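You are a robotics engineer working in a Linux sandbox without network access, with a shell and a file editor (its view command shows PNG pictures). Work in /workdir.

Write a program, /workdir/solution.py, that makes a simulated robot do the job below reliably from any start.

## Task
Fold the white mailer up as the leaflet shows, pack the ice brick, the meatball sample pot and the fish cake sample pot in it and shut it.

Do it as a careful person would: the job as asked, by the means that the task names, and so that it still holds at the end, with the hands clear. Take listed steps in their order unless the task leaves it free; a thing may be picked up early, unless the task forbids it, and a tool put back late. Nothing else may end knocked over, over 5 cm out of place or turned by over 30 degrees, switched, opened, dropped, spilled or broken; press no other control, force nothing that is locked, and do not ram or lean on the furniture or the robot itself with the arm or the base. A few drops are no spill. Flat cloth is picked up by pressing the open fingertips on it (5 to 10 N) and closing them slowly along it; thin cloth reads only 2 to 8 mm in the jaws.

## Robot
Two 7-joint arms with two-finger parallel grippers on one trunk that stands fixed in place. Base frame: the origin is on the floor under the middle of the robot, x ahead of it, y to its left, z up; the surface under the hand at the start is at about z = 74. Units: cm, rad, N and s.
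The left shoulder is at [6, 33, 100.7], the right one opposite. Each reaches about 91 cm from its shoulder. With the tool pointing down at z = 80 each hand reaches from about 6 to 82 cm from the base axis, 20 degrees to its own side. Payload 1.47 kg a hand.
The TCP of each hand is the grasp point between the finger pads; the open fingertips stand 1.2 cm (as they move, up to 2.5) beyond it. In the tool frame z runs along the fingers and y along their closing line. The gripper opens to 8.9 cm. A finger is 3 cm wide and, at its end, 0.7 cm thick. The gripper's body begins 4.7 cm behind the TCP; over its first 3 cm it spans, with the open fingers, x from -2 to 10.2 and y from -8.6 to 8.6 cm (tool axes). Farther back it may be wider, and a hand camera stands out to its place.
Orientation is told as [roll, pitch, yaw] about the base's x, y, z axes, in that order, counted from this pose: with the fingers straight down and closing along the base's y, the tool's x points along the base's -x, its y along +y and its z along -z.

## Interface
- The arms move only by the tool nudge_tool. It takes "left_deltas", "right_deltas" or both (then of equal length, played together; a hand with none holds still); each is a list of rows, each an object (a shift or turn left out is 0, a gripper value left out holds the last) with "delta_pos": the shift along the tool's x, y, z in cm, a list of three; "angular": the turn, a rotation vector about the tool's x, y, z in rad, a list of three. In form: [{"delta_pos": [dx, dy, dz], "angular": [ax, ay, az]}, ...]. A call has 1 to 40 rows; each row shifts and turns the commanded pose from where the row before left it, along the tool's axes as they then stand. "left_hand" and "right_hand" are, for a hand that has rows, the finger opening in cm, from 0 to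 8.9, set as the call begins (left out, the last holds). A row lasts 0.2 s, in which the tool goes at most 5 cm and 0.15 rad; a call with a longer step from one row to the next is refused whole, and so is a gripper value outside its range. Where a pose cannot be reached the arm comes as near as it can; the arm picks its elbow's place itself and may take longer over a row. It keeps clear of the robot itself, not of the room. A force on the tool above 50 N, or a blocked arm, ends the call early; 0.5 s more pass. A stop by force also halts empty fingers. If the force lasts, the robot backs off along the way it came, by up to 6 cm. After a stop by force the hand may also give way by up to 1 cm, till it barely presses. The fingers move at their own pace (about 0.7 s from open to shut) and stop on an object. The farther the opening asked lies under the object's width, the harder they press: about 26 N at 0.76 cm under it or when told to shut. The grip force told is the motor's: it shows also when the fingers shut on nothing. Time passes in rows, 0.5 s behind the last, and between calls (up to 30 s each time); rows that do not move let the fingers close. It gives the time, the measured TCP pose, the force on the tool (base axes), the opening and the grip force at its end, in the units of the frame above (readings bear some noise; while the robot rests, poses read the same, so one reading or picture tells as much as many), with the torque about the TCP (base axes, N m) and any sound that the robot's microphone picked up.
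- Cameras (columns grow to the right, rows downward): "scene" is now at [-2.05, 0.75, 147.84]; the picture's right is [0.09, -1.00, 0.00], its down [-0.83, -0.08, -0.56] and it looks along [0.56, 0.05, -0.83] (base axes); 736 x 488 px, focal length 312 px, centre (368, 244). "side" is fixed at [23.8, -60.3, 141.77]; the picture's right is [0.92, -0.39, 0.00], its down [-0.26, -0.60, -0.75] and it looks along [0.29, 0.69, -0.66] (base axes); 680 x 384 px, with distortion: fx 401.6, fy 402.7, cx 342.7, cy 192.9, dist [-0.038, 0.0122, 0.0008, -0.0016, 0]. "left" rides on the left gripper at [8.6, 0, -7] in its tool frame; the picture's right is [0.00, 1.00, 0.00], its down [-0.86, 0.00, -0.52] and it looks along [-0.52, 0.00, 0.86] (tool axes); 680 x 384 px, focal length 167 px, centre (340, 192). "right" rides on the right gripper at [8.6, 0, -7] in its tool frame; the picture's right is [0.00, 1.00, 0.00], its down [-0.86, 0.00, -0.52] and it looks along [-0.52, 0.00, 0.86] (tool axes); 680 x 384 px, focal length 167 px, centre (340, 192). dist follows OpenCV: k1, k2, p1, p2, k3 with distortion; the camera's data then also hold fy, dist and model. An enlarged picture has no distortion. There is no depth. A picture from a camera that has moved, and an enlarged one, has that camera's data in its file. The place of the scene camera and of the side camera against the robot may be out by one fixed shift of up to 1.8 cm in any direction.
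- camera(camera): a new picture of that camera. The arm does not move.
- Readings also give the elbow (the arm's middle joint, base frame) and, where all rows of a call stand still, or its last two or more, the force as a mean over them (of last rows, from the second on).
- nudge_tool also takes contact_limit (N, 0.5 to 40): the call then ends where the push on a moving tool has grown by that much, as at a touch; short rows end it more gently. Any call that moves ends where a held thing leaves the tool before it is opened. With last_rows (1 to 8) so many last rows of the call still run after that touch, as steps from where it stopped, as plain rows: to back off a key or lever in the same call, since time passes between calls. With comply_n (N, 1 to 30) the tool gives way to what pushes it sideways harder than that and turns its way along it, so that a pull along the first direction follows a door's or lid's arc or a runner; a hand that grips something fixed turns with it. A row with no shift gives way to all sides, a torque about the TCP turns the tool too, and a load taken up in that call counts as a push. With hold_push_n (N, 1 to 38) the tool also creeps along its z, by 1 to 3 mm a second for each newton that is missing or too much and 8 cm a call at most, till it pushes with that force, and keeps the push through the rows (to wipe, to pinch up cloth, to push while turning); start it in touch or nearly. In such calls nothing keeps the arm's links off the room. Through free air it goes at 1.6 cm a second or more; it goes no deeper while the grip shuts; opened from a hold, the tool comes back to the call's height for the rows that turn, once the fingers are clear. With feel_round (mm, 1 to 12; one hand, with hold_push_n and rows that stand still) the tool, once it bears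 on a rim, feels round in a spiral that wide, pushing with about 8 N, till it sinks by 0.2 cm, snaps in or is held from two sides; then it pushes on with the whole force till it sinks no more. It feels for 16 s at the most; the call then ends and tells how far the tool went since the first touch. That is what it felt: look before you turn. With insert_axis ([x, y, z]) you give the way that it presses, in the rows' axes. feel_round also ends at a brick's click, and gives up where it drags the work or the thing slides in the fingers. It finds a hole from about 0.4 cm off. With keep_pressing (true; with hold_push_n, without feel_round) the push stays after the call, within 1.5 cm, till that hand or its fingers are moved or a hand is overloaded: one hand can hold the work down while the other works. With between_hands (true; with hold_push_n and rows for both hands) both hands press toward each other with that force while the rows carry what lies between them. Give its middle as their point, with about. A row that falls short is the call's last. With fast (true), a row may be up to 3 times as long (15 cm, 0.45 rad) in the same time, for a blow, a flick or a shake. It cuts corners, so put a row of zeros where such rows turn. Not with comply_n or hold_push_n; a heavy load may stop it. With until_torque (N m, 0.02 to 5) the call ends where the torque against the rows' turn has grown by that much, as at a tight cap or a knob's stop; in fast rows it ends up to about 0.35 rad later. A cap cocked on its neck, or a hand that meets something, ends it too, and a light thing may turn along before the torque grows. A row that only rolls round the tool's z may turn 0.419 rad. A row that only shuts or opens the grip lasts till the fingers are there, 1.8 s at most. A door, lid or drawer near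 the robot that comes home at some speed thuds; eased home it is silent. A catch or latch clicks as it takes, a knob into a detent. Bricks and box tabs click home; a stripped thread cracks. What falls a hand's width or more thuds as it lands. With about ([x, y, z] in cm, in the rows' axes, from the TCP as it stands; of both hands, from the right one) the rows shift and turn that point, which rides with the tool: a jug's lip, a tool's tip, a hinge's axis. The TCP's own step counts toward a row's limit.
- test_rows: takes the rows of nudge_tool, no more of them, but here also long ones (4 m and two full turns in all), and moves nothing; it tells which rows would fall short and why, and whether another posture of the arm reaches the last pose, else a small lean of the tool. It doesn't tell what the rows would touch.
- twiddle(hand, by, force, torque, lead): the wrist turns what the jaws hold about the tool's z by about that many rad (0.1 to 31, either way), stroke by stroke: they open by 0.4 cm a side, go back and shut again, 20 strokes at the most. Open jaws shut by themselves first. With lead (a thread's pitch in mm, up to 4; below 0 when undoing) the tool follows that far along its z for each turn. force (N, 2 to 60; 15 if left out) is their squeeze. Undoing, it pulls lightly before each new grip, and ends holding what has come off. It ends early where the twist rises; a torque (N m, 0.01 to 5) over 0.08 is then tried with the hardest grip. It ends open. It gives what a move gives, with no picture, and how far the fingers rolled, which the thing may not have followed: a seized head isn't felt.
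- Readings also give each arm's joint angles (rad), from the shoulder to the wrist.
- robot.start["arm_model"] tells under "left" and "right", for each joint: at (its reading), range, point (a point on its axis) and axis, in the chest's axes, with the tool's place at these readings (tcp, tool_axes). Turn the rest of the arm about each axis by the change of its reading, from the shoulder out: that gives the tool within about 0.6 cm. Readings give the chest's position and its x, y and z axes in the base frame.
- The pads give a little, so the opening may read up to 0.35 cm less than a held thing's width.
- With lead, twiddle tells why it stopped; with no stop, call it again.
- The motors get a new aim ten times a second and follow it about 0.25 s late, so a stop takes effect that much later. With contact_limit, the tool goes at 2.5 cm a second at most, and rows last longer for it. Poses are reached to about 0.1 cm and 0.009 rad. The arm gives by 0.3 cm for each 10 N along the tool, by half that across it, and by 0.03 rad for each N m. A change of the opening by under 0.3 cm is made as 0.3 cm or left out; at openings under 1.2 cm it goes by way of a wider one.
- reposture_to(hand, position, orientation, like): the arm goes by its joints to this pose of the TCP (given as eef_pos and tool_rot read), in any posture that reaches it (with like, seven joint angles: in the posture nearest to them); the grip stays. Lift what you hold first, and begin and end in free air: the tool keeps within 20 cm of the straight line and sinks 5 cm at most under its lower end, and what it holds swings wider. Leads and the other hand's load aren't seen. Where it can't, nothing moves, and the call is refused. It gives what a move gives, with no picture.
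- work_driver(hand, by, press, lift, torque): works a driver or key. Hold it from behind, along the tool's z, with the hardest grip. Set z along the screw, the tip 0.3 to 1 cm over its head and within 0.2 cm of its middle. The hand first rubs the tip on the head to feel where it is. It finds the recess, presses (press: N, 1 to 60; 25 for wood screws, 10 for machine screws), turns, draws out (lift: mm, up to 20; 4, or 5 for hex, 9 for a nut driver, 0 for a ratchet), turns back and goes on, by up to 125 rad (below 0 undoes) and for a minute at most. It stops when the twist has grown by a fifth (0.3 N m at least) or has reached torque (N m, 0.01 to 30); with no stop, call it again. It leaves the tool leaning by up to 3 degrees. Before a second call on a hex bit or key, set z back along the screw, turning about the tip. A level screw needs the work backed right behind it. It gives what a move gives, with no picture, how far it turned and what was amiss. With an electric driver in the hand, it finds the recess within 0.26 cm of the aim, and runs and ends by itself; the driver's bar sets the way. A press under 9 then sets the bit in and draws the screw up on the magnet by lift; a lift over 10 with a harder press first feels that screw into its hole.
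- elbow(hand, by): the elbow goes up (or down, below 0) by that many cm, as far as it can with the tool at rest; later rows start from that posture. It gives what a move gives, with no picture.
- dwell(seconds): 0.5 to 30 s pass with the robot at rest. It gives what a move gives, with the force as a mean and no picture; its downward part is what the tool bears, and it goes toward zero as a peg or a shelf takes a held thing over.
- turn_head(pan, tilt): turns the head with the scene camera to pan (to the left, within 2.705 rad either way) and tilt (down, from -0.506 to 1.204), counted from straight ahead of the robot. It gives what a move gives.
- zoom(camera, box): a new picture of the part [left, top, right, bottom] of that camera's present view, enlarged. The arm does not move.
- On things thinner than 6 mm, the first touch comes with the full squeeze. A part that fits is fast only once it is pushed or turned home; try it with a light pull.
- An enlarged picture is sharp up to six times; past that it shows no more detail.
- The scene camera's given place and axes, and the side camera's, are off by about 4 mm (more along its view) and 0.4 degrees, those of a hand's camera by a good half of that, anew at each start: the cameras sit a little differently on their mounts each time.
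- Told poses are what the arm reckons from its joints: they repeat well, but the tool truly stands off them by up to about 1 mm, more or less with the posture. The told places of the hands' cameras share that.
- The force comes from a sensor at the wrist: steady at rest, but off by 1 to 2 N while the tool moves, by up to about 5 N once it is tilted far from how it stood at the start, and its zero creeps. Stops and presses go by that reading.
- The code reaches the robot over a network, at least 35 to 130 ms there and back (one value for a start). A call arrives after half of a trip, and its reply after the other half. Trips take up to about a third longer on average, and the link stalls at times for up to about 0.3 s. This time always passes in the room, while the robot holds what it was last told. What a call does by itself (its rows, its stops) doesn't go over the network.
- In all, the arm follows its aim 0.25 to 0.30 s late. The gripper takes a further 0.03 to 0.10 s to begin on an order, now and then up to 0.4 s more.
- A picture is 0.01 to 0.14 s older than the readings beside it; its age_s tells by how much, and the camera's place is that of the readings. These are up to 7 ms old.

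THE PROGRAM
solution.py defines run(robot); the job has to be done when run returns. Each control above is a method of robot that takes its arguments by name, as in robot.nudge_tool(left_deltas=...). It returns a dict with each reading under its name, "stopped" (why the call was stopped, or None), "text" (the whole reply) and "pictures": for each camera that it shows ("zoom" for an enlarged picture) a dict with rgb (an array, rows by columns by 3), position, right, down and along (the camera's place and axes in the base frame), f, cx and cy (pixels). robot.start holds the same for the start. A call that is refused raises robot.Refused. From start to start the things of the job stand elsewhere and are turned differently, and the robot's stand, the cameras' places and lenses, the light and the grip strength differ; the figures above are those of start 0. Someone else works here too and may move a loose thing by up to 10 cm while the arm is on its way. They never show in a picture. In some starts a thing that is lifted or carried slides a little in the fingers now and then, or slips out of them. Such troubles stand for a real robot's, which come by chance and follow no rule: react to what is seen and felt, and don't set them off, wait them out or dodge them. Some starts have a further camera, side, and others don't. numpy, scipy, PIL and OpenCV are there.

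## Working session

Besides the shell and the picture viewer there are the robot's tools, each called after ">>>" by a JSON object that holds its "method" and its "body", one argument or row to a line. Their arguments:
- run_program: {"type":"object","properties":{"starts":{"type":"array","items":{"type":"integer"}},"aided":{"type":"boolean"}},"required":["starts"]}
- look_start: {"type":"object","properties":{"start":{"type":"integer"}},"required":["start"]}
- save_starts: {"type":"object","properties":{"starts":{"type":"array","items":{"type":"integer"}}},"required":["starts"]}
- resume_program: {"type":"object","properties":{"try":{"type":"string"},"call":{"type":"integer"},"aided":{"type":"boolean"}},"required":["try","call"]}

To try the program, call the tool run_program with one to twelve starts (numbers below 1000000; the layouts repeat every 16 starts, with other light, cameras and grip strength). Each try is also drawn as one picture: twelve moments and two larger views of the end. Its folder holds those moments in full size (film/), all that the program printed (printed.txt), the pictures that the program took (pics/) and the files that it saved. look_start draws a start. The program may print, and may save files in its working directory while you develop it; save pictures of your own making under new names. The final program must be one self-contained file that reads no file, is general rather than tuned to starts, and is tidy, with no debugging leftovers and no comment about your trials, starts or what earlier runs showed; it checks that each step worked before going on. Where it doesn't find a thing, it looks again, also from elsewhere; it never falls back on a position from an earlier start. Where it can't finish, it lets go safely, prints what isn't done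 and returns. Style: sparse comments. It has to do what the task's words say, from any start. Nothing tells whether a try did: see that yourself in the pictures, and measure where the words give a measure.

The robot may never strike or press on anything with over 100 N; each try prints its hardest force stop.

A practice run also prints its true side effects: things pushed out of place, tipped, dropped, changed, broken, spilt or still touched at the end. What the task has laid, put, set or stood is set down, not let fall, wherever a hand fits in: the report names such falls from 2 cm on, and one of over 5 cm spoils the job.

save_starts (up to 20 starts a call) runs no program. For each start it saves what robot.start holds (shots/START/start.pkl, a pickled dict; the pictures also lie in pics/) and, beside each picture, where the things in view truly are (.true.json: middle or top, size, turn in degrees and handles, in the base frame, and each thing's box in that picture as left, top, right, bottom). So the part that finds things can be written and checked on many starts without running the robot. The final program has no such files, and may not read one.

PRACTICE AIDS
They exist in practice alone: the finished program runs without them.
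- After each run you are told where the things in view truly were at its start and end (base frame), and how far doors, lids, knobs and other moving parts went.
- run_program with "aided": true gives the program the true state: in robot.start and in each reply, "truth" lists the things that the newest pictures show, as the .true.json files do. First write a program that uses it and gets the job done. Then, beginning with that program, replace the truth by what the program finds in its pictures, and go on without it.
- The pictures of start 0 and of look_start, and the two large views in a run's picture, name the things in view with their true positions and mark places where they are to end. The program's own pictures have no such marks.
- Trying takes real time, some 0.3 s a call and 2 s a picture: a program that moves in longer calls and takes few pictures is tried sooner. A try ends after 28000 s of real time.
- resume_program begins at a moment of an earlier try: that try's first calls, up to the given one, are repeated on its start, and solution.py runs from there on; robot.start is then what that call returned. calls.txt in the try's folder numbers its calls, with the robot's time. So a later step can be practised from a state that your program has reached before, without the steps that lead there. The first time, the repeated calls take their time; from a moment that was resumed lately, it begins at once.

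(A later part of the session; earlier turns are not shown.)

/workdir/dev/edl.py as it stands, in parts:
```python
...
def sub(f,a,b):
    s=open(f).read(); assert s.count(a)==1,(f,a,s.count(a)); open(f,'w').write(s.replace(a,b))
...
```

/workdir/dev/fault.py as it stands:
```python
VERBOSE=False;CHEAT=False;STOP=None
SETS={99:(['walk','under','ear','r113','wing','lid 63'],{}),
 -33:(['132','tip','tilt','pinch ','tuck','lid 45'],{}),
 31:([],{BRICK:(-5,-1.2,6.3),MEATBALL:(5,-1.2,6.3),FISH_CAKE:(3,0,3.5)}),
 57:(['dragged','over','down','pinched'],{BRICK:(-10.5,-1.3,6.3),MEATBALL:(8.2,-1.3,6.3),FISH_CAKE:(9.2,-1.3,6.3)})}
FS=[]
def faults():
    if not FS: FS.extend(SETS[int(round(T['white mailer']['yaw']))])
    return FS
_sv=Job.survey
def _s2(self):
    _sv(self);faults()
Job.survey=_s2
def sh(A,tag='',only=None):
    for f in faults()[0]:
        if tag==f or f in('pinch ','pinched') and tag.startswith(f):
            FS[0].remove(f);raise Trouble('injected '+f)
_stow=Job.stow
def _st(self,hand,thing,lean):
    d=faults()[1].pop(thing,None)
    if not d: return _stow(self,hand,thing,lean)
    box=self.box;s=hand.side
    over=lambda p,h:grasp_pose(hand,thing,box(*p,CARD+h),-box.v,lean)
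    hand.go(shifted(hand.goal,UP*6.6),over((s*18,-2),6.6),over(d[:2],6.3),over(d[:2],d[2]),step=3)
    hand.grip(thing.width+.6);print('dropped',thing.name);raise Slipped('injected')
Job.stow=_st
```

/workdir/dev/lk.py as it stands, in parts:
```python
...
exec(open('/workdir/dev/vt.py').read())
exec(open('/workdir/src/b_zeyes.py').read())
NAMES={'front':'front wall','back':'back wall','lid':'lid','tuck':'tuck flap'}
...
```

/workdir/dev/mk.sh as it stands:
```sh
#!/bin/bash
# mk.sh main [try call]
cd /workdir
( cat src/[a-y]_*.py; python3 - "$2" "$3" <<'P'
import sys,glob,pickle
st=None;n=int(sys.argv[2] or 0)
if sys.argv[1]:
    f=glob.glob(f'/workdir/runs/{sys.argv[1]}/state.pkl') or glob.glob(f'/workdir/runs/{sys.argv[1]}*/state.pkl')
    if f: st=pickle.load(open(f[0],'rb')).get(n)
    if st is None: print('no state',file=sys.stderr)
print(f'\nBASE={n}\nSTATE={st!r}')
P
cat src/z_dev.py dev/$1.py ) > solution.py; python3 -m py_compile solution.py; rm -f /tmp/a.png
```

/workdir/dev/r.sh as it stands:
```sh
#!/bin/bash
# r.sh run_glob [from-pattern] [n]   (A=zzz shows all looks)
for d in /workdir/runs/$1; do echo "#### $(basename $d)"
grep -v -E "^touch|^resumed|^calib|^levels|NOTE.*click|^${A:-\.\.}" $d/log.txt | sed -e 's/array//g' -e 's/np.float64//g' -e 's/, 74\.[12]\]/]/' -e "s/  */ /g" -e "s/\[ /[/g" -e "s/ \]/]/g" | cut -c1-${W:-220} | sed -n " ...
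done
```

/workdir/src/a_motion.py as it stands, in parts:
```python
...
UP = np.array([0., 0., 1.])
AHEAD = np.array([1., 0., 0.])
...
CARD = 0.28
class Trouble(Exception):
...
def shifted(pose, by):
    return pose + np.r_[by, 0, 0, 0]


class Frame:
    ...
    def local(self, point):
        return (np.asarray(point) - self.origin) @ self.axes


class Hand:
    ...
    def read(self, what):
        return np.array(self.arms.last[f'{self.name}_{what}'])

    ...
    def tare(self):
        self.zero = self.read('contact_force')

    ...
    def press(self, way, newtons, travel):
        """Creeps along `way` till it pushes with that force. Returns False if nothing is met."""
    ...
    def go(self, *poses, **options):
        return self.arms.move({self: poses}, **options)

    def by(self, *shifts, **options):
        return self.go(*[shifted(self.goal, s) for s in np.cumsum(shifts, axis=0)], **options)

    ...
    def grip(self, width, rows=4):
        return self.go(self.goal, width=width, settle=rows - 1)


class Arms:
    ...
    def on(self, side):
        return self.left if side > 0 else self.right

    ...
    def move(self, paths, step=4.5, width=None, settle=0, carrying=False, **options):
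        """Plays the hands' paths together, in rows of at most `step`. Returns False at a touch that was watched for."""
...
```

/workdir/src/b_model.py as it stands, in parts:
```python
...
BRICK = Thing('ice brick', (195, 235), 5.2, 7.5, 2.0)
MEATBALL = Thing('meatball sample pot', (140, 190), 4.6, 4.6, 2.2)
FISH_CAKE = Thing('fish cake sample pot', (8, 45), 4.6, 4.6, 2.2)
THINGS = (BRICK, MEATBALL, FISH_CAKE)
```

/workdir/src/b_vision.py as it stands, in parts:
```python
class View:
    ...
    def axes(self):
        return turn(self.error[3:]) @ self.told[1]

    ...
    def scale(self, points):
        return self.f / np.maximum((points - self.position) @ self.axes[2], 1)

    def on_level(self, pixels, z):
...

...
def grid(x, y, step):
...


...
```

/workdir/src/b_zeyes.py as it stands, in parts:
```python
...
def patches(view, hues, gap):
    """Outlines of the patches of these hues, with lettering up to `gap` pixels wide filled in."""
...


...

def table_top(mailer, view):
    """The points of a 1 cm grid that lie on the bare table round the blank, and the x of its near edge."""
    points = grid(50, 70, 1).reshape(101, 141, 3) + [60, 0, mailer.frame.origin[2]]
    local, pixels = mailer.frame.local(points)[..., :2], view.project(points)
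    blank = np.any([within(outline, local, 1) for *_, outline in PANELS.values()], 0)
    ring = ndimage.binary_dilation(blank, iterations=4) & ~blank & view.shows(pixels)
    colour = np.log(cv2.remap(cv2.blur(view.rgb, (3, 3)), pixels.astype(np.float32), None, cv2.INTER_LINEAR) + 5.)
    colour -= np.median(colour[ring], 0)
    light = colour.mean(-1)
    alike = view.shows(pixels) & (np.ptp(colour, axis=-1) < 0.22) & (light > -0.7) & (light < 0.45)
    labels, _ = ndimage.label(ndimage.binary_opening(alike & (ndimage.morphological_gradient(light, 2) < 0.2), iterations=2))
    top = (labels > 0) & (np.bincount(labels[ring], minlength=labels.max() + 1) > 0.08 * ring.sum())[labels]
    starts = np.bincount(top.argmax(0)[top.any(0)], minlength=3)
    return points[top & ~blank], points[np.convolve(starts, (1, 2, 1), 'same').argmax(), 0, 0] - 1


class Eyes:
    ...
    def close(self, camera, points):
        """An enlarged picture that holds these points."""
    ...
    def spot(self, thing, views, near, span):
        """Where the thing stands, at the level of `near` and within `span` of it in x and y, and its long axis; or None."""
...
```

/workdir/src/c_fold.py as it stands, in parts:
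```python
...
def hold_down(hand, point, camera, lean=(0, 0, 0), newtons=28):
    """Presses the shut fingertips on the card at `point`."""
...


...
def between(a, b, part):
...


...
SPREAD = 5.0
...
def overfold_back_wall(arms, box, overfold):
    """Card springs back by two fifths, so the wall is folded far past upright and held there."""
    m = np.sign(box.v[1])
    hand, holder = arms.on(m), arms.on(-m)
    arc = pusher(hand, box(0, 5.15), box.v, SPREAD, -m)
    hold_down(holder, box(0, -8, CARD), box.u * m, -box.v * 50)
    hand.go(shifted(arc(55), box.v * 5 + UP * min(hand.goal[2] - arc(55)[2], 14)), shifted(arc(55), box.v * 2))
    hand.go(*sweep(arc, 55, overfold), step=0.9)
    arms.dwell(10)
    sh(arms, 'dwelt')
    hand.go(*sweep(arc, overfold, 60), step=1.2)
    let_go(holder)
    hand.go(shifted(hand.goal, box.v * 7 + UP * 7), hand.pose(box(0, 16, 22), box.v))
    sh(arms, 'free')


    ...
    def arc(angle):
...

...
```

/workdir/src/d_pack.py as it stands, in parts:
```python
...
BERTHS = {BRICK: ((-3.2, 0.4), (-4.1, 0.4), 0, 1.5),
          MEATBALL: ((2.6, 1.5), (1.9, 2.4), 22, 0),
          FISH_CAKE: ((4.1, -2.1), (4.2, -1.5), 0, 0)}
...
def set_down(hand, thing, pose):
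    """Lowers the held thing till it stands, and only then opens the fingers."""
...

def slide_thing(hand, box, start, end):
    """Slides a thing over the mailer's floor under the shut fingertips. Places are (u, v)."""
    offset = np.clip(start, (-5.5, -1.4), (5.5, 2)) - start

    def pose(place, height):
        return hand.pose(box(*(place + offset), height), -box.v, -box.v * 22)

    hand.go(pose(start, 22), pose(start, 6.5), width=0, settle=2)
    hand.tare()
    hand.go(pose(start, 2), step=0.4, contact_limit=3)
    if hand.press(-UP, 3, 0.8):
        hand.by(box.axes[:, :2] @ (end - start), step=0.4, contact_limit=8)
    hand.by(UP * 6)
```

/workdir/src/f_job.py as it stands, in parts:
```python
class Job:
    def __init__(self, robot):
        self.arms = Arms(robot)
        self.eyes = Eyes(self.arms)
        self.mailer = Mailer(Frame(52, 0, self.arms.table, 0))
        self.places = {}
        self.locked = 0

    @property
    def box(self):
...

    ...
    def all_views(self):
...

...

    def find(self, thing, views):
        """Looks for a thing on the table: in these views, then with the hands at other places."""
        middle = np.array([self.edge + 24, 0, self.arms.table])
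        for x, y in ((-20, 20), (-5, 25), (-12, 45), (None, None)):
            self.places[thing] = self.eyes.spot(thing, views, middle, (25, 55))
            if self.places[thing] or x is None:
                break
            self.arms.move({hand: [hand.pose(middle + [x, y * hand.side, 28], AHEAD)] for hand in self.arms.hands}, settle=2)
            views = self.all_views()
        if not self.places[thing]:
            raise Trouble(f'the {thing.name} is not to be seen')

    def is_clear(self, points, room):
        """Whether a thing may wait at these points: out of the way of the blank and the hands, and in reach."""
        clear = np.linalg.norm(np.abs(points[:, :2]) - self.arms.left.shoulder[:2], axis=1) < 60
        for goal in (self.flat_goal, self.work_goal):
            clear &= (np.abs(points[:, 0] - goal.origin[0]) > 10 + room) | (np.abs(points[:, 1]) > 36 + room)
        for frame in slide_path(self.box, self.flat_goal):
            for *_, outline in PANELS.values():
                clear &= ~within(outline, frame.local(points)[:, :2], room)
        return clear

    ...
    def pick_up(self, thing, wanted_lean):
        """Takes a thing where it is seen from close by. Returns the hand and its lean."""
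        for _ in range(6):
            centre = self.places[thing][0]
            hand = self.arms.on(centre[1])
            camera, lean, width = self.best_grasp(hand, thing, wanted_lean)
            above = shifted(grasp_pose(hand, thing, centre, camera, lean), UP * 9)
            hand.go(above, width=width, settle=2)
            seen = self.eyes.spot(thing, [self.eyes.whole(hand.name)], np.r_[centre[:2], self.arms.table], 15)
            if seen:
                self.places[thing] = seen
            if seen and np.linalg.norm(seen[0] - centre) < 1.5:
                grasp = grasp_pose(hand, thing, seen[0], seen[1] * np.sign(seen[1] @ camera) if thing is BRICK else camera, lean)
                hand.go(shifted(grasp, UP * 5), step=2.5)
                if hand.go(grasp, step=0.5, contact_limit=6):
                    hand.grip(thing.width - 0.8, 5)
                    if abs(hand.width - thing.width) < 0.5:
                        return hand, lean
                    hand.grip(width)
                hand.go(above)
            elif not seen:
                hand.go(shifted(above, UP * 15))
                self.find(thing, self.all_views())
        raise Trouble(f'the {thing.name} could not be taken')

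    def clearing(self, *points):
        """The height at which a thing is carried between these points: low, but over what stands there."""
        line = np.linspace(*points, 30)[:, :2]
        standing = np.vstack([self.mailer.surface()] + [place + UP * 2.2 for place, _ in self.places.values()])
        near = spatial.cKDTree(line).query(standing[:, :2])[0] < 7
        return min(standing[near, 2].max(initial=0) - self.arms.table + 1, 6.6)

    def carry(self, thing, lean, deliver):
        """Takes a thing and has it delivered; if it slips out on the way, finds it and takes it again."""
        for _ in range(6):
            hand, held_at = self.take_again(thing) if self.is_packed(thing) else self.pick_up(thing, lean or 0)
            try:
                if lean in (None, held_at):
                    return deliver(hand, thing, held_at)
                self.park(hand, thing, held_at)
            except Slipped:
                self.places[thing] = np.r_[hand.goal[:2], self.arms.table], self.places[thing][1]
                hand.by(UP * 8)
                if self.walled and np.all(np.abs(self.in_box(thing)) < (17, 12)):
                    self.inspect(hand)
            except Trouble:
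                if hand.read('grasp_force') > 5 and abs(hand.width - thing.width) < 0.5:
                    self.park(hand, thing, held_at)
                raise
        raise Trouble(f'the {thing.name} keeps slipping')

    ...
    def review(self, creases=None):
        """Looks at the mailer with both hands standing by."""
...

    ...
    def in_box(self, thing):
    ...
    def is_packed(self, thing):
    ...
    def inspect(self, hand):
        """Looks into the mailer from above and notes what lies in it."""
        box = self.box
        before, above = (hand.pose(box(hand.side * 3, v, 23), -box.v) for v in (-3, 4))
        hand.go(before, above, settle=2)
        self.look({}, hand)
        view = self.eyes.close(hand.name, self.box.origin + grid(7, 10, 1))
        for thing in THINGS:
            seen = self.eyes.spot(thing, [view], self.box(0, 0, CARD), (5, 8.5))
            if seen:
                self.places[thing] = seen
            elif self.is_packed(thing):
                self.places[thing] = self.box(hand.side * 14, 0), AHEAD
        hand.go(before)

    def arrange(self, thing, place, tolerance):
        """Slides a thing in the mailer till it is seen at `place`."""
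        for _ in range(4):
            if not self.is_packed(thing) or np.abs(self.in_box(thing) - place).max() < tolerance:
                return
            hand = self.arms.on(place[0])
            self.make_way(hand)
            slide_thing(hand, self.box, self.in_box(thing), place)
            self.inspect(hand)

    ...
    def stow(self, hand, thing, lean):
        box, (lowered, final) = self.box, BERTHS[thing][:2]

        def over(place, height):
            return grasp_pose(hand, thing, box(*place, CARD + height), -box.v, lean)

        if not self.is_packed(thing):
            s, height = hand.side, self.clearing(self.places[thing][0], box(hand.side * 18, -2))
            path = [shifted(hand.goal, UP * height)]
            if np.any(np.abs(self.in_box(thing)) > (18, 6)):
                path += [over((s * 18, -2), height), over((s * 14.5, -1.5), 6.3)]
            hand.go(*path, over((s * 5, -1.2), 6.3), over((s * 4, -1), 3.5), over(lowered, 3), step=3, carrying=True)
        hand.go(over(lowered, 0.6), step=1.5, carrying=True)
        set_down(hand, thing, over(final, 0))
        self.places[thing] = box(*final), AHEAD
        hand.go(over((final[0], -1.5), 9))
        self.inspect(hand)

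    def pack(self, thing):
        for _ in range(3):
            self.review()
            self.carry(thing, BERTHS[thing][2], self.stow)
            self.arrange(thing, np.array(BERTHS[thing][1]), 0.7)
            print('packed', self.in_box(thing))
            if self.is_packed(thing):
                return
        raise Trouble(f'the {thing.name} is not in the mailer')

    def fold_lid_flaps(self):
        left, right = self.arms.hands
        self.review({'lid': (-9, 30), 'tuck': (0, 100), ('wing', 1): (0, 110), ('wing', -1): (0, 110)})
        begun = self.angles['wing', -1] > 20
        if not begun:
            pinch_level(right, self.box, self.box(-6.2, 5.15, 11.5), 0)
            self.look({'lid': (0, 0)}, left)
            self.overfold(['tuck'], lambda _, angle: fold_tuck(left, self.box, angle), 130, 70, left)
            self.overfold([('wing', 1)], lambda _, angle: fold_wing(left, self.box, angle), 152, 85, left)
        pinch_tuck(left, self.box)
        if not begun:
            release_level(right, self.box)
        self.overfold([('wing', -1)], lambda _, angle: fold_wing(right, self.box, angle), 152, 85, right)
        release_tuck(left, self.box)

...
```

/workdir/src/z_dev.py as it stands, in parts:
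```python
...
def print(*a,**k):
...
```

```bash
cd /workdir && W=150 dev/r.sh 077_start18 'injected 132' | head -14; python3 - <<'E'
import cv2,glob,numpy as np
def pic(run,call):
    calls=[int(l.split()[0]) for l in open(f'runs/{run}/calls.txt') if l.split()[-1] in('zoom','camera')]
    pics=[p for p in sorted(glob.glob(f'runs/{run}/pics/*.png'),key=lambda f:int(f.split('/')[-1].split('_')[0])) if not p.split('/')[-1].startswith('000')]
    return cv2.imread(dict(zip(calls[::-1],pics[::-1]))[call])
ims=[pic('077_start22',c) for c in (364,410,468)]+[pic('077_start24',c) for c in (385,443,450)]
h=330;S=np.zeros((2*h,3*440,3),np.uint8)
for k,i in enumerate(ims):
    f=min(h/i.shape[0],440/i.shape[1]);i=cv2.resize(i,None,fx=f,fy=f,interpolation=cv2.INTER_AREA);S[k//3*h:k//3*h+i.shape[0],k%3*440:k%3*440+i.shape[1]]=i
cv2.imwrite('/tmp/a.png',S)
E
```

```text
#### 077_start18
Trying to fold the back wall: injected 132.
!! 143 look [44.01 -1.41] 356.0 q=0.92 err [0.11 0.09] -0.0 BW=56(56)[2/2] 
!! 154 look [43.76 0.48] 352.4 q=0.82 err [0.06 0.08] -0.6 BW=28(28)[2/4] lid=-1(-1?)[2/4] TF=-8(68)[1/32] 
!! 177 look [44.07 0.19] 350.7 q=0.47 err [0.27 0.09] -0.3 BW=5(23)[2/2] lid=7(-2)[2/4] TF=-3(71)[2/32] 
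!! 200 look [44.26 0.35] 348.9 q=0.43 err [0.26 0.15] -0.1 BW=4(24)[2/2] lid=11(-2)[1/4] TF=-1(72)[1/32] 
206 STOP stopped in row 4 (left hand): the held thing left the tool; the commanded pose is now the measured o
!! 223 look [45.21 7.29] 348.6 q=0.86 err [0.11 0.09] -0.4 BW=9(13)[1/2] lid=3(-2)[1/4] TF=23(27?)[28/32] 
242 STOP stopped in row 7 (left hand): the held thing left the tool; the commanded pose is now the measured o
!! 245 look [44.54 5.78] 344.4 q=0.58 err [0.14 0.08] 0.4 BW=63(18)[0/2] lid=22(77)[0/4] TF=-20(34)[6/21] 
Trying to fold the back wall: the back wall does not stand.
271 STOP stopped in row 6 (left hand): the held thing left the tool; the commanded pose is now the measured o
!! 274 look [43.84 4.48] 341.3 q=0.60 err [0.14 0.08] 0.3 BW=16(18)[0/2] lid=27(83)[0/4] TF=-16(29)[1/32] 
295 STOP stopped in row 7 (left hand): the held thing left the tool; the commanded pose is now the measured o
```

View /tmp/a.png

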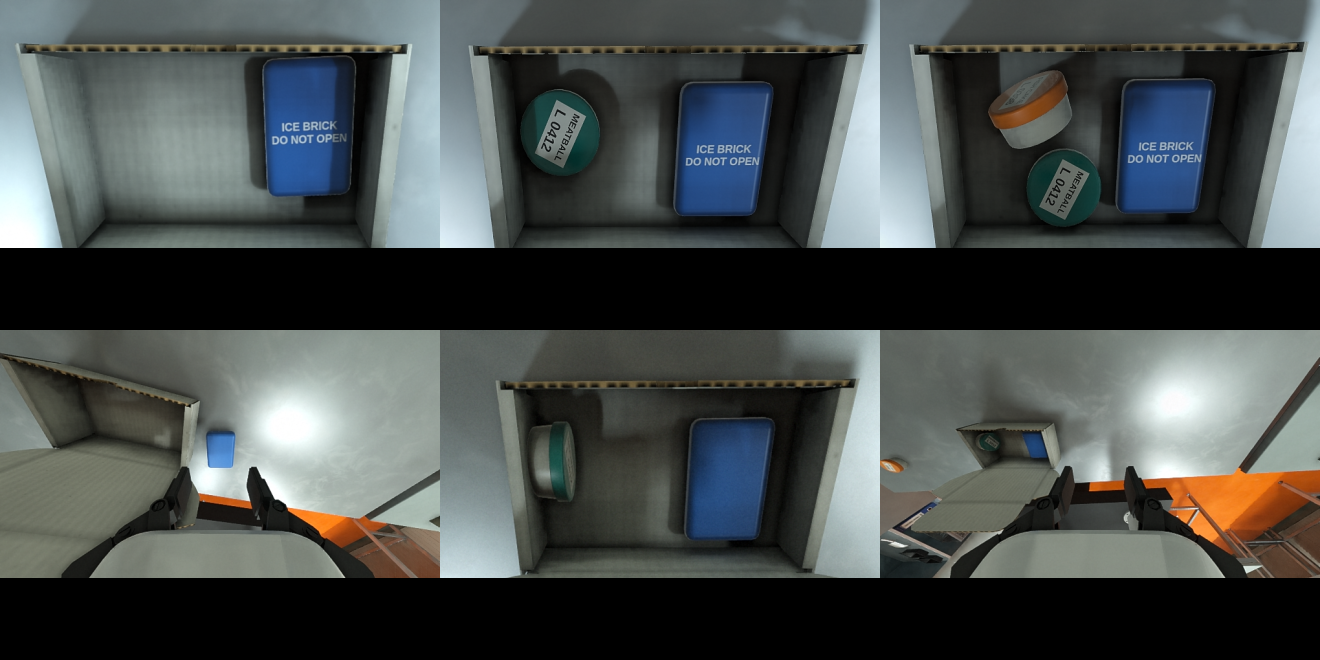

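```bash
cd /workdir && cat > /tmp/e1.py <<'E'
exec(open('/workdir/dev/edl.py').read())
F='/workdir/src/f_job.py';C='/workdir/src/c_fold.py';P='/workdir/src/d_pack.py';Z='/workdir/src/b_zeyes.py'
sub(C,'''    hold_down(holder, box(0, -8, CARD), box.u * m, -box.v * 50)
    hand.go(shifted(arc(55), box.v * 5 + UP * min(hand.goal[2] - arc(55)[2], 14)), shifted(arc(55), box.v * 2))
''','''    if hand.goal[2] > arms.table + 15:
        arms.move({hand: [shifted(arc(55), box.v * 17 + UP * 21), shifted(arc(55), box.v * 17)],
                   holder: [holder.pose(box(0, -9, 12), box.u * m, -box.v * 50)]}, width=0)
    hold_down(holder, box(0, -8, CARD), box.u * m, -box.v * 50)
    hand.go(shifted(arc(55), box.v * 5), shifted(arc(55), box.v * 2), width=SPREAD)
''')
between(P,'def slide_thing',None,'''def slide_thing(hand, box, start, end):
    """Slides a thing under the shut fingertips, which keep off the mailer's walls and lid. Places are (u, v)."""
    inside = abs(end[0]) < 9
    offset = np.clip(start, (-5.5, -1.4), (5.5, 2)) - start if inside else 0
    lean = -box.v * 22 + box.u * hand.side * (0 if inside else 35)

    def pose(height):
        return hand.pose(box(*(start + offset), height), -box.v, lean)

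    hand.go(shifted(pose(22), lean / 10), pose(6.5), width=0, settle=2)
    hand.tare()
    hand.go(pose(1.7), step=0.4, contact_limit=3)
    if hand.press(-UP, 3, 0.8):
        hand.by(box.axes[:, :2] @ (end - start), step=0.4, contact_limit=8)
    hand.by(UP * 6)
''')
between(F,'    def find(','    def is_clear','''    def find(self, thing, views):
        """Looks for a thing on the table: in these views, then with the hands at other places."""
        middle = np.array([self.edge + 24, 0, self.arms.table])
        for x, y in ((-20, 20), (-5, 25), (-12, 45), (None, None)):
            seen = self.eyes.spot(thing, views, middle, (25, 55))
            if seen:
                self.places[thing] = seen
                return
            if x is None:
                raise Trouble(f'the {thing.name} is not to be seen')
            self.arms.move({hand: [hand.pose(middle + [x, y * hand.side, 28], AHEAD)] for hand in self.arms.hands}, settle=2)
            views = self.all_views()

''')
sub(F,'''        for _ in range(6):
            centre = self.places[thing][0]
            hand = self.arms.on(centre[1])
''','''        for _ in range(6):
            if self.walled and np.all(np.abs(self.in_box(thing)) < (17.5, 9)):
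                self.draw_clear(thing)
            centre = self.places[thing][0]
            hand = self.arms.on(centre[1])
''')
sub(F,'''    def clearing(''','''    def draw_clear(self, thing):
        """Slides a thing away that lies too near the mailer for the gripper."""
        u, v = self.in_box(thing)
        if self.is_packed(thing):
            raise Trouble(f'the {thing.name} has fallen into the mailer')
        end = np.array([20 * np.sign(u), min(v, -2)])
        slide_thing(self.arms.on(u), self.box, np.array([u, v]), end)
        self.places[thing] = self.box(*end), self.places[thing][1]

    def clearing(''')
sub(F,'''                if self.walled and np.all(np.abs(self.in_box(thing)) < (17, 12)):
                    self.inspect(hand)
''','''                if self.walled and np.all(np.abs(self.in_box(thing)) < (19, 12)):
                    self.inspect(hand)
                if thing in self.tipped:
                    return
''')
between(F,'        view = self.eyes.close(hand.name, self.box.origin + grid(7, 10, 1))','    def arrange','''        box = self.box
        view = self.eyes.close(hand.name, box.origin + grid(7, 10, 1))
        self.tipped = set()
        for thing in THINGS:
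            seen = self.eyes.spot(thing, [view], box(0, 0, CARD), (5, 8.5))
            patch = None if seen else patch_in(box, thing, view)
            if patch is not None:
                self.tipped.add(thing)
                self.places[thing] = patch, AHEAD
            elif seen:
                self.places[thing] = seen
            elif self.is_packed(thing) or np.all(np.abs(self.in_box(thing)) < (17.5, 9)):
                self.places[thing] = box(hand.side * 19, -2), AHEAD
        hand.go(before)

''')
sub(Z,'''def table_top(''','''def patch_in(box, thing, view):
    """Where the thing's colour shows in the mailer, whatever its shape; or None."""
    for contour in patches(view, thing.hues, 0.5 * view.scale(box.origin)):
        flat = view.on_level(contour[:, 0], box.origin[2] + 2.5)
        if cv2.contourArea(flat[:, :2].astype(np.float32)) > 1.5 and np.all(np.abs(box.local(flat)[:, :2]) < (9.5, 5.8)):
            return box(*np.clip(box.local(flat.mean(0))[:2], (-7.5, -4), (7.5, 4)), CARD)


def table_top(''')
sub(F,"            if not self.is_packed(thing) or np.abs(","            if not self.is_packed(thing) or thing in self.tipped or np.abs(")
sub(F,'''        hand.grip(thing.width - 0.8, 5)
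        return hand, lean

    def stow''','''        hand.grip(thing.width - 0.8, 5)
        if abs(hand.width - thing.width) > 0.5:
            hand.grip(thing.width + 0.7)
            raise Trouble(f'the {thing.name} could not be taken')
        return hand, lean

    def stow''')
between(F,'        if not self.is_packed(thing):\n            s, height','        set_down(hand, thing, over(final','''        if self.is_packed(thing):
            hand.by(UP * 1.8, step=1, settle=2, carrying=True)
        else:
            s, height = hand.side, self.clearing(self.places[thing][0], box(hand.side * 18, -2))
            v = min(lowered[1] + 0.4, -0.7)
            hand.go(shifted(hand.goal, UP * height), over((s * 18, -2), height), over((s * 14.5, -1.5), 6.3), over((s * 5, v), 6.3),
                    over((s * 4, v), 3.5), over(lowered, 2.5), step=3.3, carrying=True)
        hand.go(over(lowered, 0.6), step=1.5, carrying=True)
''')
between(F,'    def pack(','    def fold_lid_flaps','''    def pack(self, thing):
        for _ in range(3):
            self.review()
            if thing not in self.tipped:
                self.carry(thing, BERTHS[thing][2], self.stow)
            self.arrange(thing, np.array(BERTHS[thing][1]), 0.7)
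            print('packed', self.in_box(thing))
            if self.is_packed(thing):
                return
        raise Trouble(f'the {thing.name} is not in the mailer')

''')
sub(F,"        self.locked = 0\n","        self.locked = 0\n        self.tipped = set()\n")
sub(F,'''            raise Trouble(f'the {thing.name} has fallen into the mailer')''','''            self.inspect(self.arms.on(u))
            raise Trouble(f'the {thing.name} has fallen into the mailer')''')
E
python3 /tmp/e1.py; python3 - <<'E'
import re
f='/workdir/dev/fault.py';s=open(f).read()
s=s.replace("FISH_CAKE:(3,0,3.5)","FISH_CAKE:(4.5,-1.7,5)")
s=s.replace("(['dragged','over','down','pinched'],{BRICK:(-10.5,-1.3,6.3),MEATBALL:(8.2,-1.3,6.3),FISH_CAKE:(9.2,-1.3,6.3)})","(['pinched'],{BRICK:(-10.5,-1.3,6.3),MEATBALL:(12,-1.3,6.3),FISH_CAKE:(8.2,-1.3,6.3)})")
s=s.replace("    hand.go(shifted(hand.goal,UP*6.6)","    if self.is_packed(thing): return _stow(self,hand,thing,lean)\n    hand.go(shifted(hand.goal,UP*6.6)")
open(f,'w').write(s)
E
dev/mk.sh fault
```

```text
(no output)
```

>>> {"method": "run_program", "body": {
  "starts": [18,22,24],
  "aided": true
}}

```text
start 18: the program ran to its end; ended at 1003 s after 574 calls; force stops 0; side effects: none; picture: runs/078_start18/film.png
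truly, at the start (base frame, cm): white mailer middle [58.2, 0.4, 74.1], turned -33.0 degrees; ice brick middle [46.6, -21.0, 75.0], turned -139.0 degrees; white mailer inside top [58.5, 0.8, 74.3], turned -33.0 degrees; meatball sample pot middle [57.7, 32.4, 75.1], turned 135.0 degrees; fish cake sample pot middle [39.6, 27.7, 75.1], turned -141.0 degrees; white mailer front wall middle [54.0, -6.1, 74.1], turned to 0.0 degrees (shut 90.0, open 0.0); white mailer left front ear middle [44.7, 0.2, 74.1], turned to -0.0 degrees (shut 90.0, open 0.0); white mailer left lid wing middle [58.4, 19.0, 74.1], turned to 0.0 degrees (shut 90.0, open 0.0); white mailer left back ear middle [53.1, 13.0, 74.1], turned to 0.0 degrees (shut 90.0, open 0.0); white mailer left inner wall middle [43.3, 10.3, 74.1], turned to -0.0 degrees (shut 90.0, open 0.0); white mailer right front ear middle [63.4, -12.1, 74.1], turned to -0.0 degrees (shut 90.0, open 0.0); white mailer left wall top middle [45.7, 8.7, 74.1], turned to -0.0 degrees (shut 90.0, open 0.0); white mailer left outer wall middle [48.2, 7.0, 74.1], turned to -0.0 degrees (shut 90.0, open 0.0); white mailer right outer wall middle [68.3, -6.2, 74.1], turned to -0.0 degrees (shut 90.0, open 0.0); white mailer back wall middle [62.6, 7.0, 74.1], turned to -0.0 degrees (shut 90.0, open 0.0); white mailer lid middle [66.8, 13.3, 74.1], turned to -0.0 degrees (shut 90.0, open 0.0)
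truly, at the end (base frame, cm): white mailer middle [46.0, -0.8, 74.1], turned 88.0 degrees; ice brick middle [45.5, -5.0, 75.3], turned -91.0 degrees; white mailer inside top [45.6, -0.8, 74.3], turned 88.0 degrees; meatball sample pot middle [43.8, 1.2, 75.4], turned 177.0 degrees; fish cake sample pot middle [47.7, 3.5, 75.4], turned -143.0 degrees; white mailer left wall top middle [45.7, -9.8, 79.4], turned to 92.8 degrees (shut 90.0, open 0.0); white mailer right wall top middle [46.3, 8.2, 79.5], turned to 87.9 degrees (shut 90.0, open 0.0); white mailer left outer wall middle [45.7, -10.1, 76.8], turned to 89.5 degrees (shut 90.0, open 0.0); white mailer left back ear middle [42.9, -9.7, 76.6], turned to 89.4 degrees (shut 90.0, open 0.0); white mailer left inner wall middle [45.7, -9.4, 76.8], turned to 86.5 degrees (shut 90.0, open 0.0); white mailer left lid wing middle [45.7, -8.7, 77.3], turned to 98.5 degrees (shut 90.0, open 0.0); white mailer left front ear middle [48.7, -9.9, 76.7], turned to 89.4 degrees (shut 90.0, open 0.0); white mailer right back ear middle [43.5, 8.3, 76.6], turned to 89.4 degrees (shut 90.0, open 0.0); white mailer right outer wall middle [46.3, 8.6, 76.8], turned to 89.5 degrees (shut 90.0, open 0.0); white mailer right inner wall middle [46.3, 7.8, 76.9], turned to 91.3 degrees (shut 90.0, open 0.0); white mailer right lid wing middle [46.2, 7.3, 77.3], turned to 92.1 degrees (shut 90.0, open 0.0)
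truly, parts that move: white mailer front wall turns from 90 (shut) to 0 (open) degrees: 0 at the start, 0 to 130.1 on the way, 89.1 at the end; white mailer left front ear turns from 90 (shut) to 0 (open) degrees: -0 at the start, -0 to 157.2 on the way, 89.4 at the end; white mailer left lid wing turns from 90 (shut) to 0 (open) degrees: 0 at the start, -0.5 to 165.7 on the way, 98.5 at the end; white mailer left back ear turns from 90 (shut) to 0 (open) degrees: 0 at the start, -23.4 to 157.5 on the way, 89.4 at the end; white mailer left inner wall turns from 90 (shut) to 0 (open) degrees: -0 at the start, -0 to 108.4 on the way, 86.5 at the end; white mailer right front ear turns from 90 (shut) to 0 (open) degrees: -0 at the start, -0.2 to 155.7 on the way, 89.4 at the end; white mailer left wall top turns from 90 (shut) to 0 (open) degrees: -0 at the start, -0.1 to 99.1 on the way, 92.8 at the end; white mailer left outer wall turns from 90 (shut) to 0 (open) degrees: -0 at the start, -0 to 90.5 on the way, 89.5 at the end

start 22: the program ran to its end; ended at 984 s after 573 calls; force stops 0; side effects: sample ice was dropped, not set down; ice brick was let fall 6 cm into its place; picture: runs/078_start22/film.png
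truly, at the start (base frame, cm): white mailer middle [51.9, 0.0, 74.1], turned 31.0 degrees; ice brick middle [56.1, -29.4, 75.0], turned -104.0 degrees; white mailer inside top [51.7, 0.3, 74.3], turned 31.0 degrees; meatball sample pot middle [57.2, 32.9, 75.1], turned 94.0 degrees; fish cake sample pot middle [60.9, 25.2, 75.1], turned 167.0 degrees; white mailer left front ear middle [46.3, -12.4, 74.1], turned to -0.0 degrees (shut 90.0, open 0.0); white mailer front wall middle [56.0, -6.7, 74.1], turned to 0.0 degrees (shut 90.0, open 0.0); white mailer tuck flap middle [40.1, 19.4, 74.1], turned to -0.0 degrees (shut 90.0, open 0.0); white mailer lid middle [43.9, 13.2, 74.1], turned to -0.0 degrees (shut 90.0, open 0.0); white mailer left outer wall middle [41.7, -6.3, 74.1], turned to -0.0 degrees (shut 90.0, open 0.0); white mailer left wall top middle [39.1, -7.8, 74.1], turned to -0.0 degrees (shut 90.0, open 0.0); white mailer right lid wing middle [52.5, 18.5, 74.1], turned to 0.0 degrees (shut 90.0, open 0.0); white mailer left inner wall middle [36.7, -9.4, 74.1], turned to -0.0 degrees (shut 90.0, open 0.0); white mailer right front ear middle [65.5, -0.7, 74.1], turned to -0.0 degrees (shut 90.0, open 0.0); white mailer back wall middle [47.8, 6.6, 74.1], turned to -0.0 degrees (shut 90.0, open 0.0); white mailer left lid wing middle [35.2, 7.9, 74.1], turned to 0.0 degrees (shut 90.0, open 0.0)
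truly, at the end (base frame, cm): white mailer middle [45.6, 0.2, 74.1], turned 90.0 degrees; ice brick middle [45.4, -4.0, 75.3], turned -90.0 degrees; white mailer inside top [45.2, 0.2, 74.3], turned 90.0 degrees; meatball sample pot middle [43.1, 1.9, 75.4], turned 153.0 degrees; fish cake sample pot middle [47.0, 4.1, 75.4], turned 172.0 degrees; white mailer right wall top middle [45.5, 9.2, 79.4], turned to 93.5 degrees (shut 90.0, open 0.0); white mailer left wall top middle [45.6, -8.8, 79.4], turned to 91.1 degrees (shut 90.0, open 0.0); white mailer right back ear middle [42.7, 9.2, 76.6], turned to 89.4 degrees (shut 90.0, open 0.0); white mailer right outer wall middle [45.5, 9.5, 76.8], turned to 89.5 degrees (shut 90.0, open 0.0); white mailer left back ear middle [42.8, -8.9, 76.6], turned to 89.4 degrees (shut 90.0, open 0.0); white mailer left outer wall middle [45.6, -9.2, 76.8], turned to 89.5 degrees (shut 90.0, open 0.0); white mailer right inner wall middle [45.5, 8.8, 76.8], turned to 85.7 degrees (shut 90.0, open 0.0); white mailer right lid wing middle [45.5, 8.3, 77.3], turned to 91.3 degrees (shut 90.0, open 0.0); white mailer left inner wall middle [45.6, -8.5, 76.9], turned to 88.1 degrees (shut 90.0, open 0.0); white mailer left lid wing middle [45.6, -7.8, 77.3], turned to 96.1 degrees (shut 90.0, open 0.0); white mailer right front ear middle [48.5, 9.2, 76.7], turned to 89.4 degrees (shut 90.0, open 0.0)
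truly, parts that move: white mailer left front ear turns from 90 (shut) to 0 (open) degrees: -0 at the start, -0 to 155.9 on the way, 89.5 at the end; white mailer front wall turns from 90 (shut) to 0 (open) degrees: 0 at the start, 0 to 131.1 on the way, 89.1 at the end; white mailer tuck flap turns from 90 (shut) to 0 (open) degrees: -0 at the start, -0 to 125.5 on the way, 88.3 at the end; white mailer lid turns from 90 (shut) to 0 (open) degrees: -0 at the start, -0.6 to 91.2 on the way, 91.2 at the end; white mailer left outer wall turns from 90 (shut) to 0 (open) degrees: -0 at the start, -0 to 90.5 on the way, 89.5 at the end; white mailer left wall top turns from 90 (shut) to 0 (open) degrees: -0 at the start, -0 to 99.1 on the way, 91.1 at the end; white mailer right lid wing turns from 90 (shut) to 0 (open) degrees: 0 at the start, 0 to 154.2 on the way, 91.3 at the end; white mailer left inner wall turns from 90 (shut) to 0 (open) degrees: -0 at the start, -0 to 108.5 on the way, 88.1 at the end

start 24: the program ran to its end; ended at 935 s after 601 calls; force stops 0; side effects: ice brick was let fall 5 cm into its place; picture: runs/078_start24/film.png
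truly, at the start (base frame, cm): white mailer middle [51.5, 2.0, 74.1], turned 57.0 degrees; ice brick middle [62.5, -19.9, 75.0], turned -37.0 degrees; white mailer inside top [51.1, 2.2, 74.3], turned 57.0 degrees; meatball sample pot middle [67.2, 25.5, 75.1], turned 176.0 degrees; fish cake sample pot middle [41.1, 28.1, 75.1], turned 156.0 degrees; white mailer left inner wall middle [41.9, -13.1, 74.1], turned to 0.0 degrees (shut 90.0, open 0.0); white mailer left wall top middle [43.4, -10.7, 74.1], turned to -0.0 degrees (shut 90.0, open 0.0); white mailer left outer wall middle [45.0, -8.1, 74.1], turned to -0.0 degrees (shut 90.0, open 0.0); white mailer left front ear middle [51.9, -11.6, 74.1], turned to -0.0 degrees (shut 90.0, open 0.0); white mailer left back ear middle [39.0, -3.4, 74.1], turned to 0.0 degrees (shut 90.0, open 0.0); white mailer front wall middle [58.0, -2.2, 74.1], turned to 0.0 degrees (shut 90.0, open 0.0); white mailer left lid wing middle [33.0, 1.8, 74.1], turned to 0.0 degrees (shut 90.0, open 0.0); white mailer back wall middle [44.9, 6.2, 74.1], turned to -0.0 degrees (shut 90.0, open 0.0); white mailer right lid wing middle [43.8, 18.8, 74.1], turned to 0.0 degrees (shut 90.0, open 0.0); white mailer right back ear middle [51.0, 15.6, 74.1], turned to 0.0 degrees (shut 90.0, open 0.0); white mailer lid middle [38.4, 10.3, 74.1], turned to -0.0 degrees (shut 90.0, open 0.0)
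truly, at the end (base frame, cm): white mailer middle [46.0, 0.2, 74.1], turned 89.0 degrees; ice brick middle [44.3, -13.2, 76.6], turned -111.0 degrees; white mailer inside top [45.6, 0.2, 74.3], turned 89.0 degrees; meatball sample pot middle [64.9, 33.0, 75.1], turned 176.0 degrees; fish cake sample pot middle [40.9, 44.0, 75.1], turned 156.0 degrees; white mailer right lid wing middle [41.0, 10.4, 84.5], turned to 0.1 degrees (shut 90.0, open 0.0); white mailer left lid wing middle [40.6, -9.8, 84.5], turned to 0.3 degrees (shut 90.0, open 0.0); white mailer right wall top middle [46.1, 9.2, 79.5], turned to 88.1 degrees (shut 90.0, open 0.0); white mailer left wall top middle [45.8, -8.9, 79.5], turned to 88.9 degrees (shut 90.0, open 0.0); white mailer tuck flap middle [40.8, 0.3, 91.7], turned to 0.2 degrees (shut 90.0, open 0.0); white mailer right back ear middle [43.2, 9.2, 76.7], turned to 89.4 degrees (shut 90.0, open 0.0); white mailer right outer wall middle [46.1, 9.5, 76.8], turned to 89.5 degrees (shut 90.0, open 0.0); white mailer left back ear middle [42.8, -8.8, 76.7], turned to 89.4 degrees (shut 90.0, open 0.0); white mailer left outer wall middle [45.8, -9.2, 76.8], turned to 89.5 degrees (shut 90.0, open 0.0); white mailer right inner wall middle [46.1, 8.8, 76.9], turned to 91.1 degrees (shut 90.0, open 0.0); white mailer left inner wall middle [45.8, -8.5, 76.9], turned to 90.3 degrees (shut 90.0, open 0.0)
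truly, parts that move: white mailer left inner wall turns from 90 (shut) to 0 (open) degrees: 0 at the start, 0 to 109.2 on the way, 90.3 at the end; white mailer left wall top turns from 90 (shut) to 0 (open) degrees: -0 at the start, -0 to 99.2 on the way, 88.9 at the end; white mailer left outer wall turns from 90 (shut) to 0 (open) degrees: -0 at the start, -0 to 90.5 on the way, 89.5 at the end; white mailer left front ear turns from 90 (shut) to 0 (open) degrees: -0 at the start, -0 to 156.5 on the way, 89.4 at the end; white mailer left back ear turns from 90 (shut) to 0 (open) degrees: 0 at the start, -25.6 to 158.2 on the way, 89.4 at the end; white mailer front wall turns from 90 (shut) to 0 (open) degrees: 0 at the start, 0 to 129.4 on the way, 90.6 at the end; white mailer left lid wing turns from 90 (shut) to 0 (open) degrees: 0 at the start, 0 to 0.5 on the way, 0.3 at the end; white mailer back wall turns from 90 (shut) to 0 (open) degrees: -0 at the start, -0 to 147 on the way, 89.4 at the end
```

```bash
cd /workdir && sed -n '/^== ice/,/^== lid/p' runs/078_start22/log.txt | grep -v "None None\|SING\|NOTE.*click" | grep -v "^\.\. [0-9]* look" | sed -e 's/array//g' -e "s/  */ /g" | cut -c1-130 | head -30; sed -n '378,394p' runs/078_start22/calls.txt | tr '\n' ';'; ls runs/078_start22
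```

```text
== ice_brick 350 640.8
.. 356 spot ice (([ 64.24, -21.91]), 0) ('err', ([ 0.04, -0.01]), -90.0)
dropped ice brick
.. 366 spot ice (([46.57, -4.72]), 0) ('err', ([-0.13, 0.08]), -90.0)
touch stopped in row 11 (right hand): the force on the tool changed by as much as was asked; the
.. 379 spot ice (([45.68, -3.41]), 3) ('err', ([-0.12, -0.01]), -87.0)
.. 396 spot ice (([45.3 , -3.98]), 1) ('err', ([-0.1 , 0.02]), -90.0)
packed [-3.87 0.44]
== sample_pot 397 699.6
.. 403 spot meat (([64.03, 39.96]), -1) ('err', ([ 0.03, -0.04]), 123.0)
dropped meatball sample pot
.. 413 spot ice (([45.25, -4.03]), 0) ('err', ([-0.15, -0.03]), -90.0)
.. 413 spot meat (([46.72, 5.37]), 1) ('err', ([-0.08, 0.07]), 153.0)
touch stopped in row 11 (left hand): the force on the tool changed by as much as was asked; the 
.. 425 spot ice (([45.23, -4.05]), 0) ('err', ([-0.17, -0.05]), -90.0)
.. 425 spot meat (([44.59, 2.95]), 2) ('err', ([-0.11, 0.05]), 153.0)
.. 442 spot ice (([45.3 , -4.27]), 1) ('err', ([-0.1 , 0.03]), -89.0)
.. 442 spot meat (([43.33, 1.77]), 2) ('err', ([-0.07, 0.07]), 153.0)
packed [1.9 2.37]
== sample_pot 443 757.1
.. 449 spot fish (([53.09, 44.04]), -2) ('err', ([ 0.09, -0.06]), 168.0)
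dropped fish cake sample pot
.. 459 spot ice (([45.29, -4.27]), 1) ('err', ([-0.11, 0.03]), -89.0)
.. 459 spot meat (([43.31, 1.77]), 7) ('err', ([-0.09, 0.07]), 153.0)
.. 459 spot fish (([47.11, 4.42]), -17) ('err', ([-0.09, 0.02]), 172.0)
touch stopped in row 2 (left hand): the force on the tool changed by as much as was asked; the c
Trying to pack the fish cake sample pot: the fish cake sample pot could not be taken.
.. 491 spot ice (([45.33, -4.01]), 1) ('err', ([-0.17, -0.01]), -89.0)
.. 491 spot meat (([43.03, 1.82]), 1) ('err', ([-0.07, 0.02]), 154.0)
.. 491 spot fish (([46.93, 4.16]), -7) ('err', ([-0.07, 0.06]), 172.0)
378 676.6 s zoom;379 676.8 s zoom;380 678.7 s nudge_tool;381 679.7 s nudge_tool;382 681.4 s nudge_tool;383 683.2 s nudge_tool;384 685.0 s nudge_tool;385 686.5 s nudge_tool;386 687.3 s nudge_tool;387 688.7 s nudge_tool;388 689.5 s nudge_tool;389 690.8 s nudge_tool;390 692.4 s nudge_tool;391 693.4 s nudge_tool;392 695.2 s nudge_tool;393 697.3 s nudge_tool;394 697.4 s zoom;calls.txt
film
film.png
log.txt
looks.pkl
pics
printed.txt
solution.py
state.pkl
```

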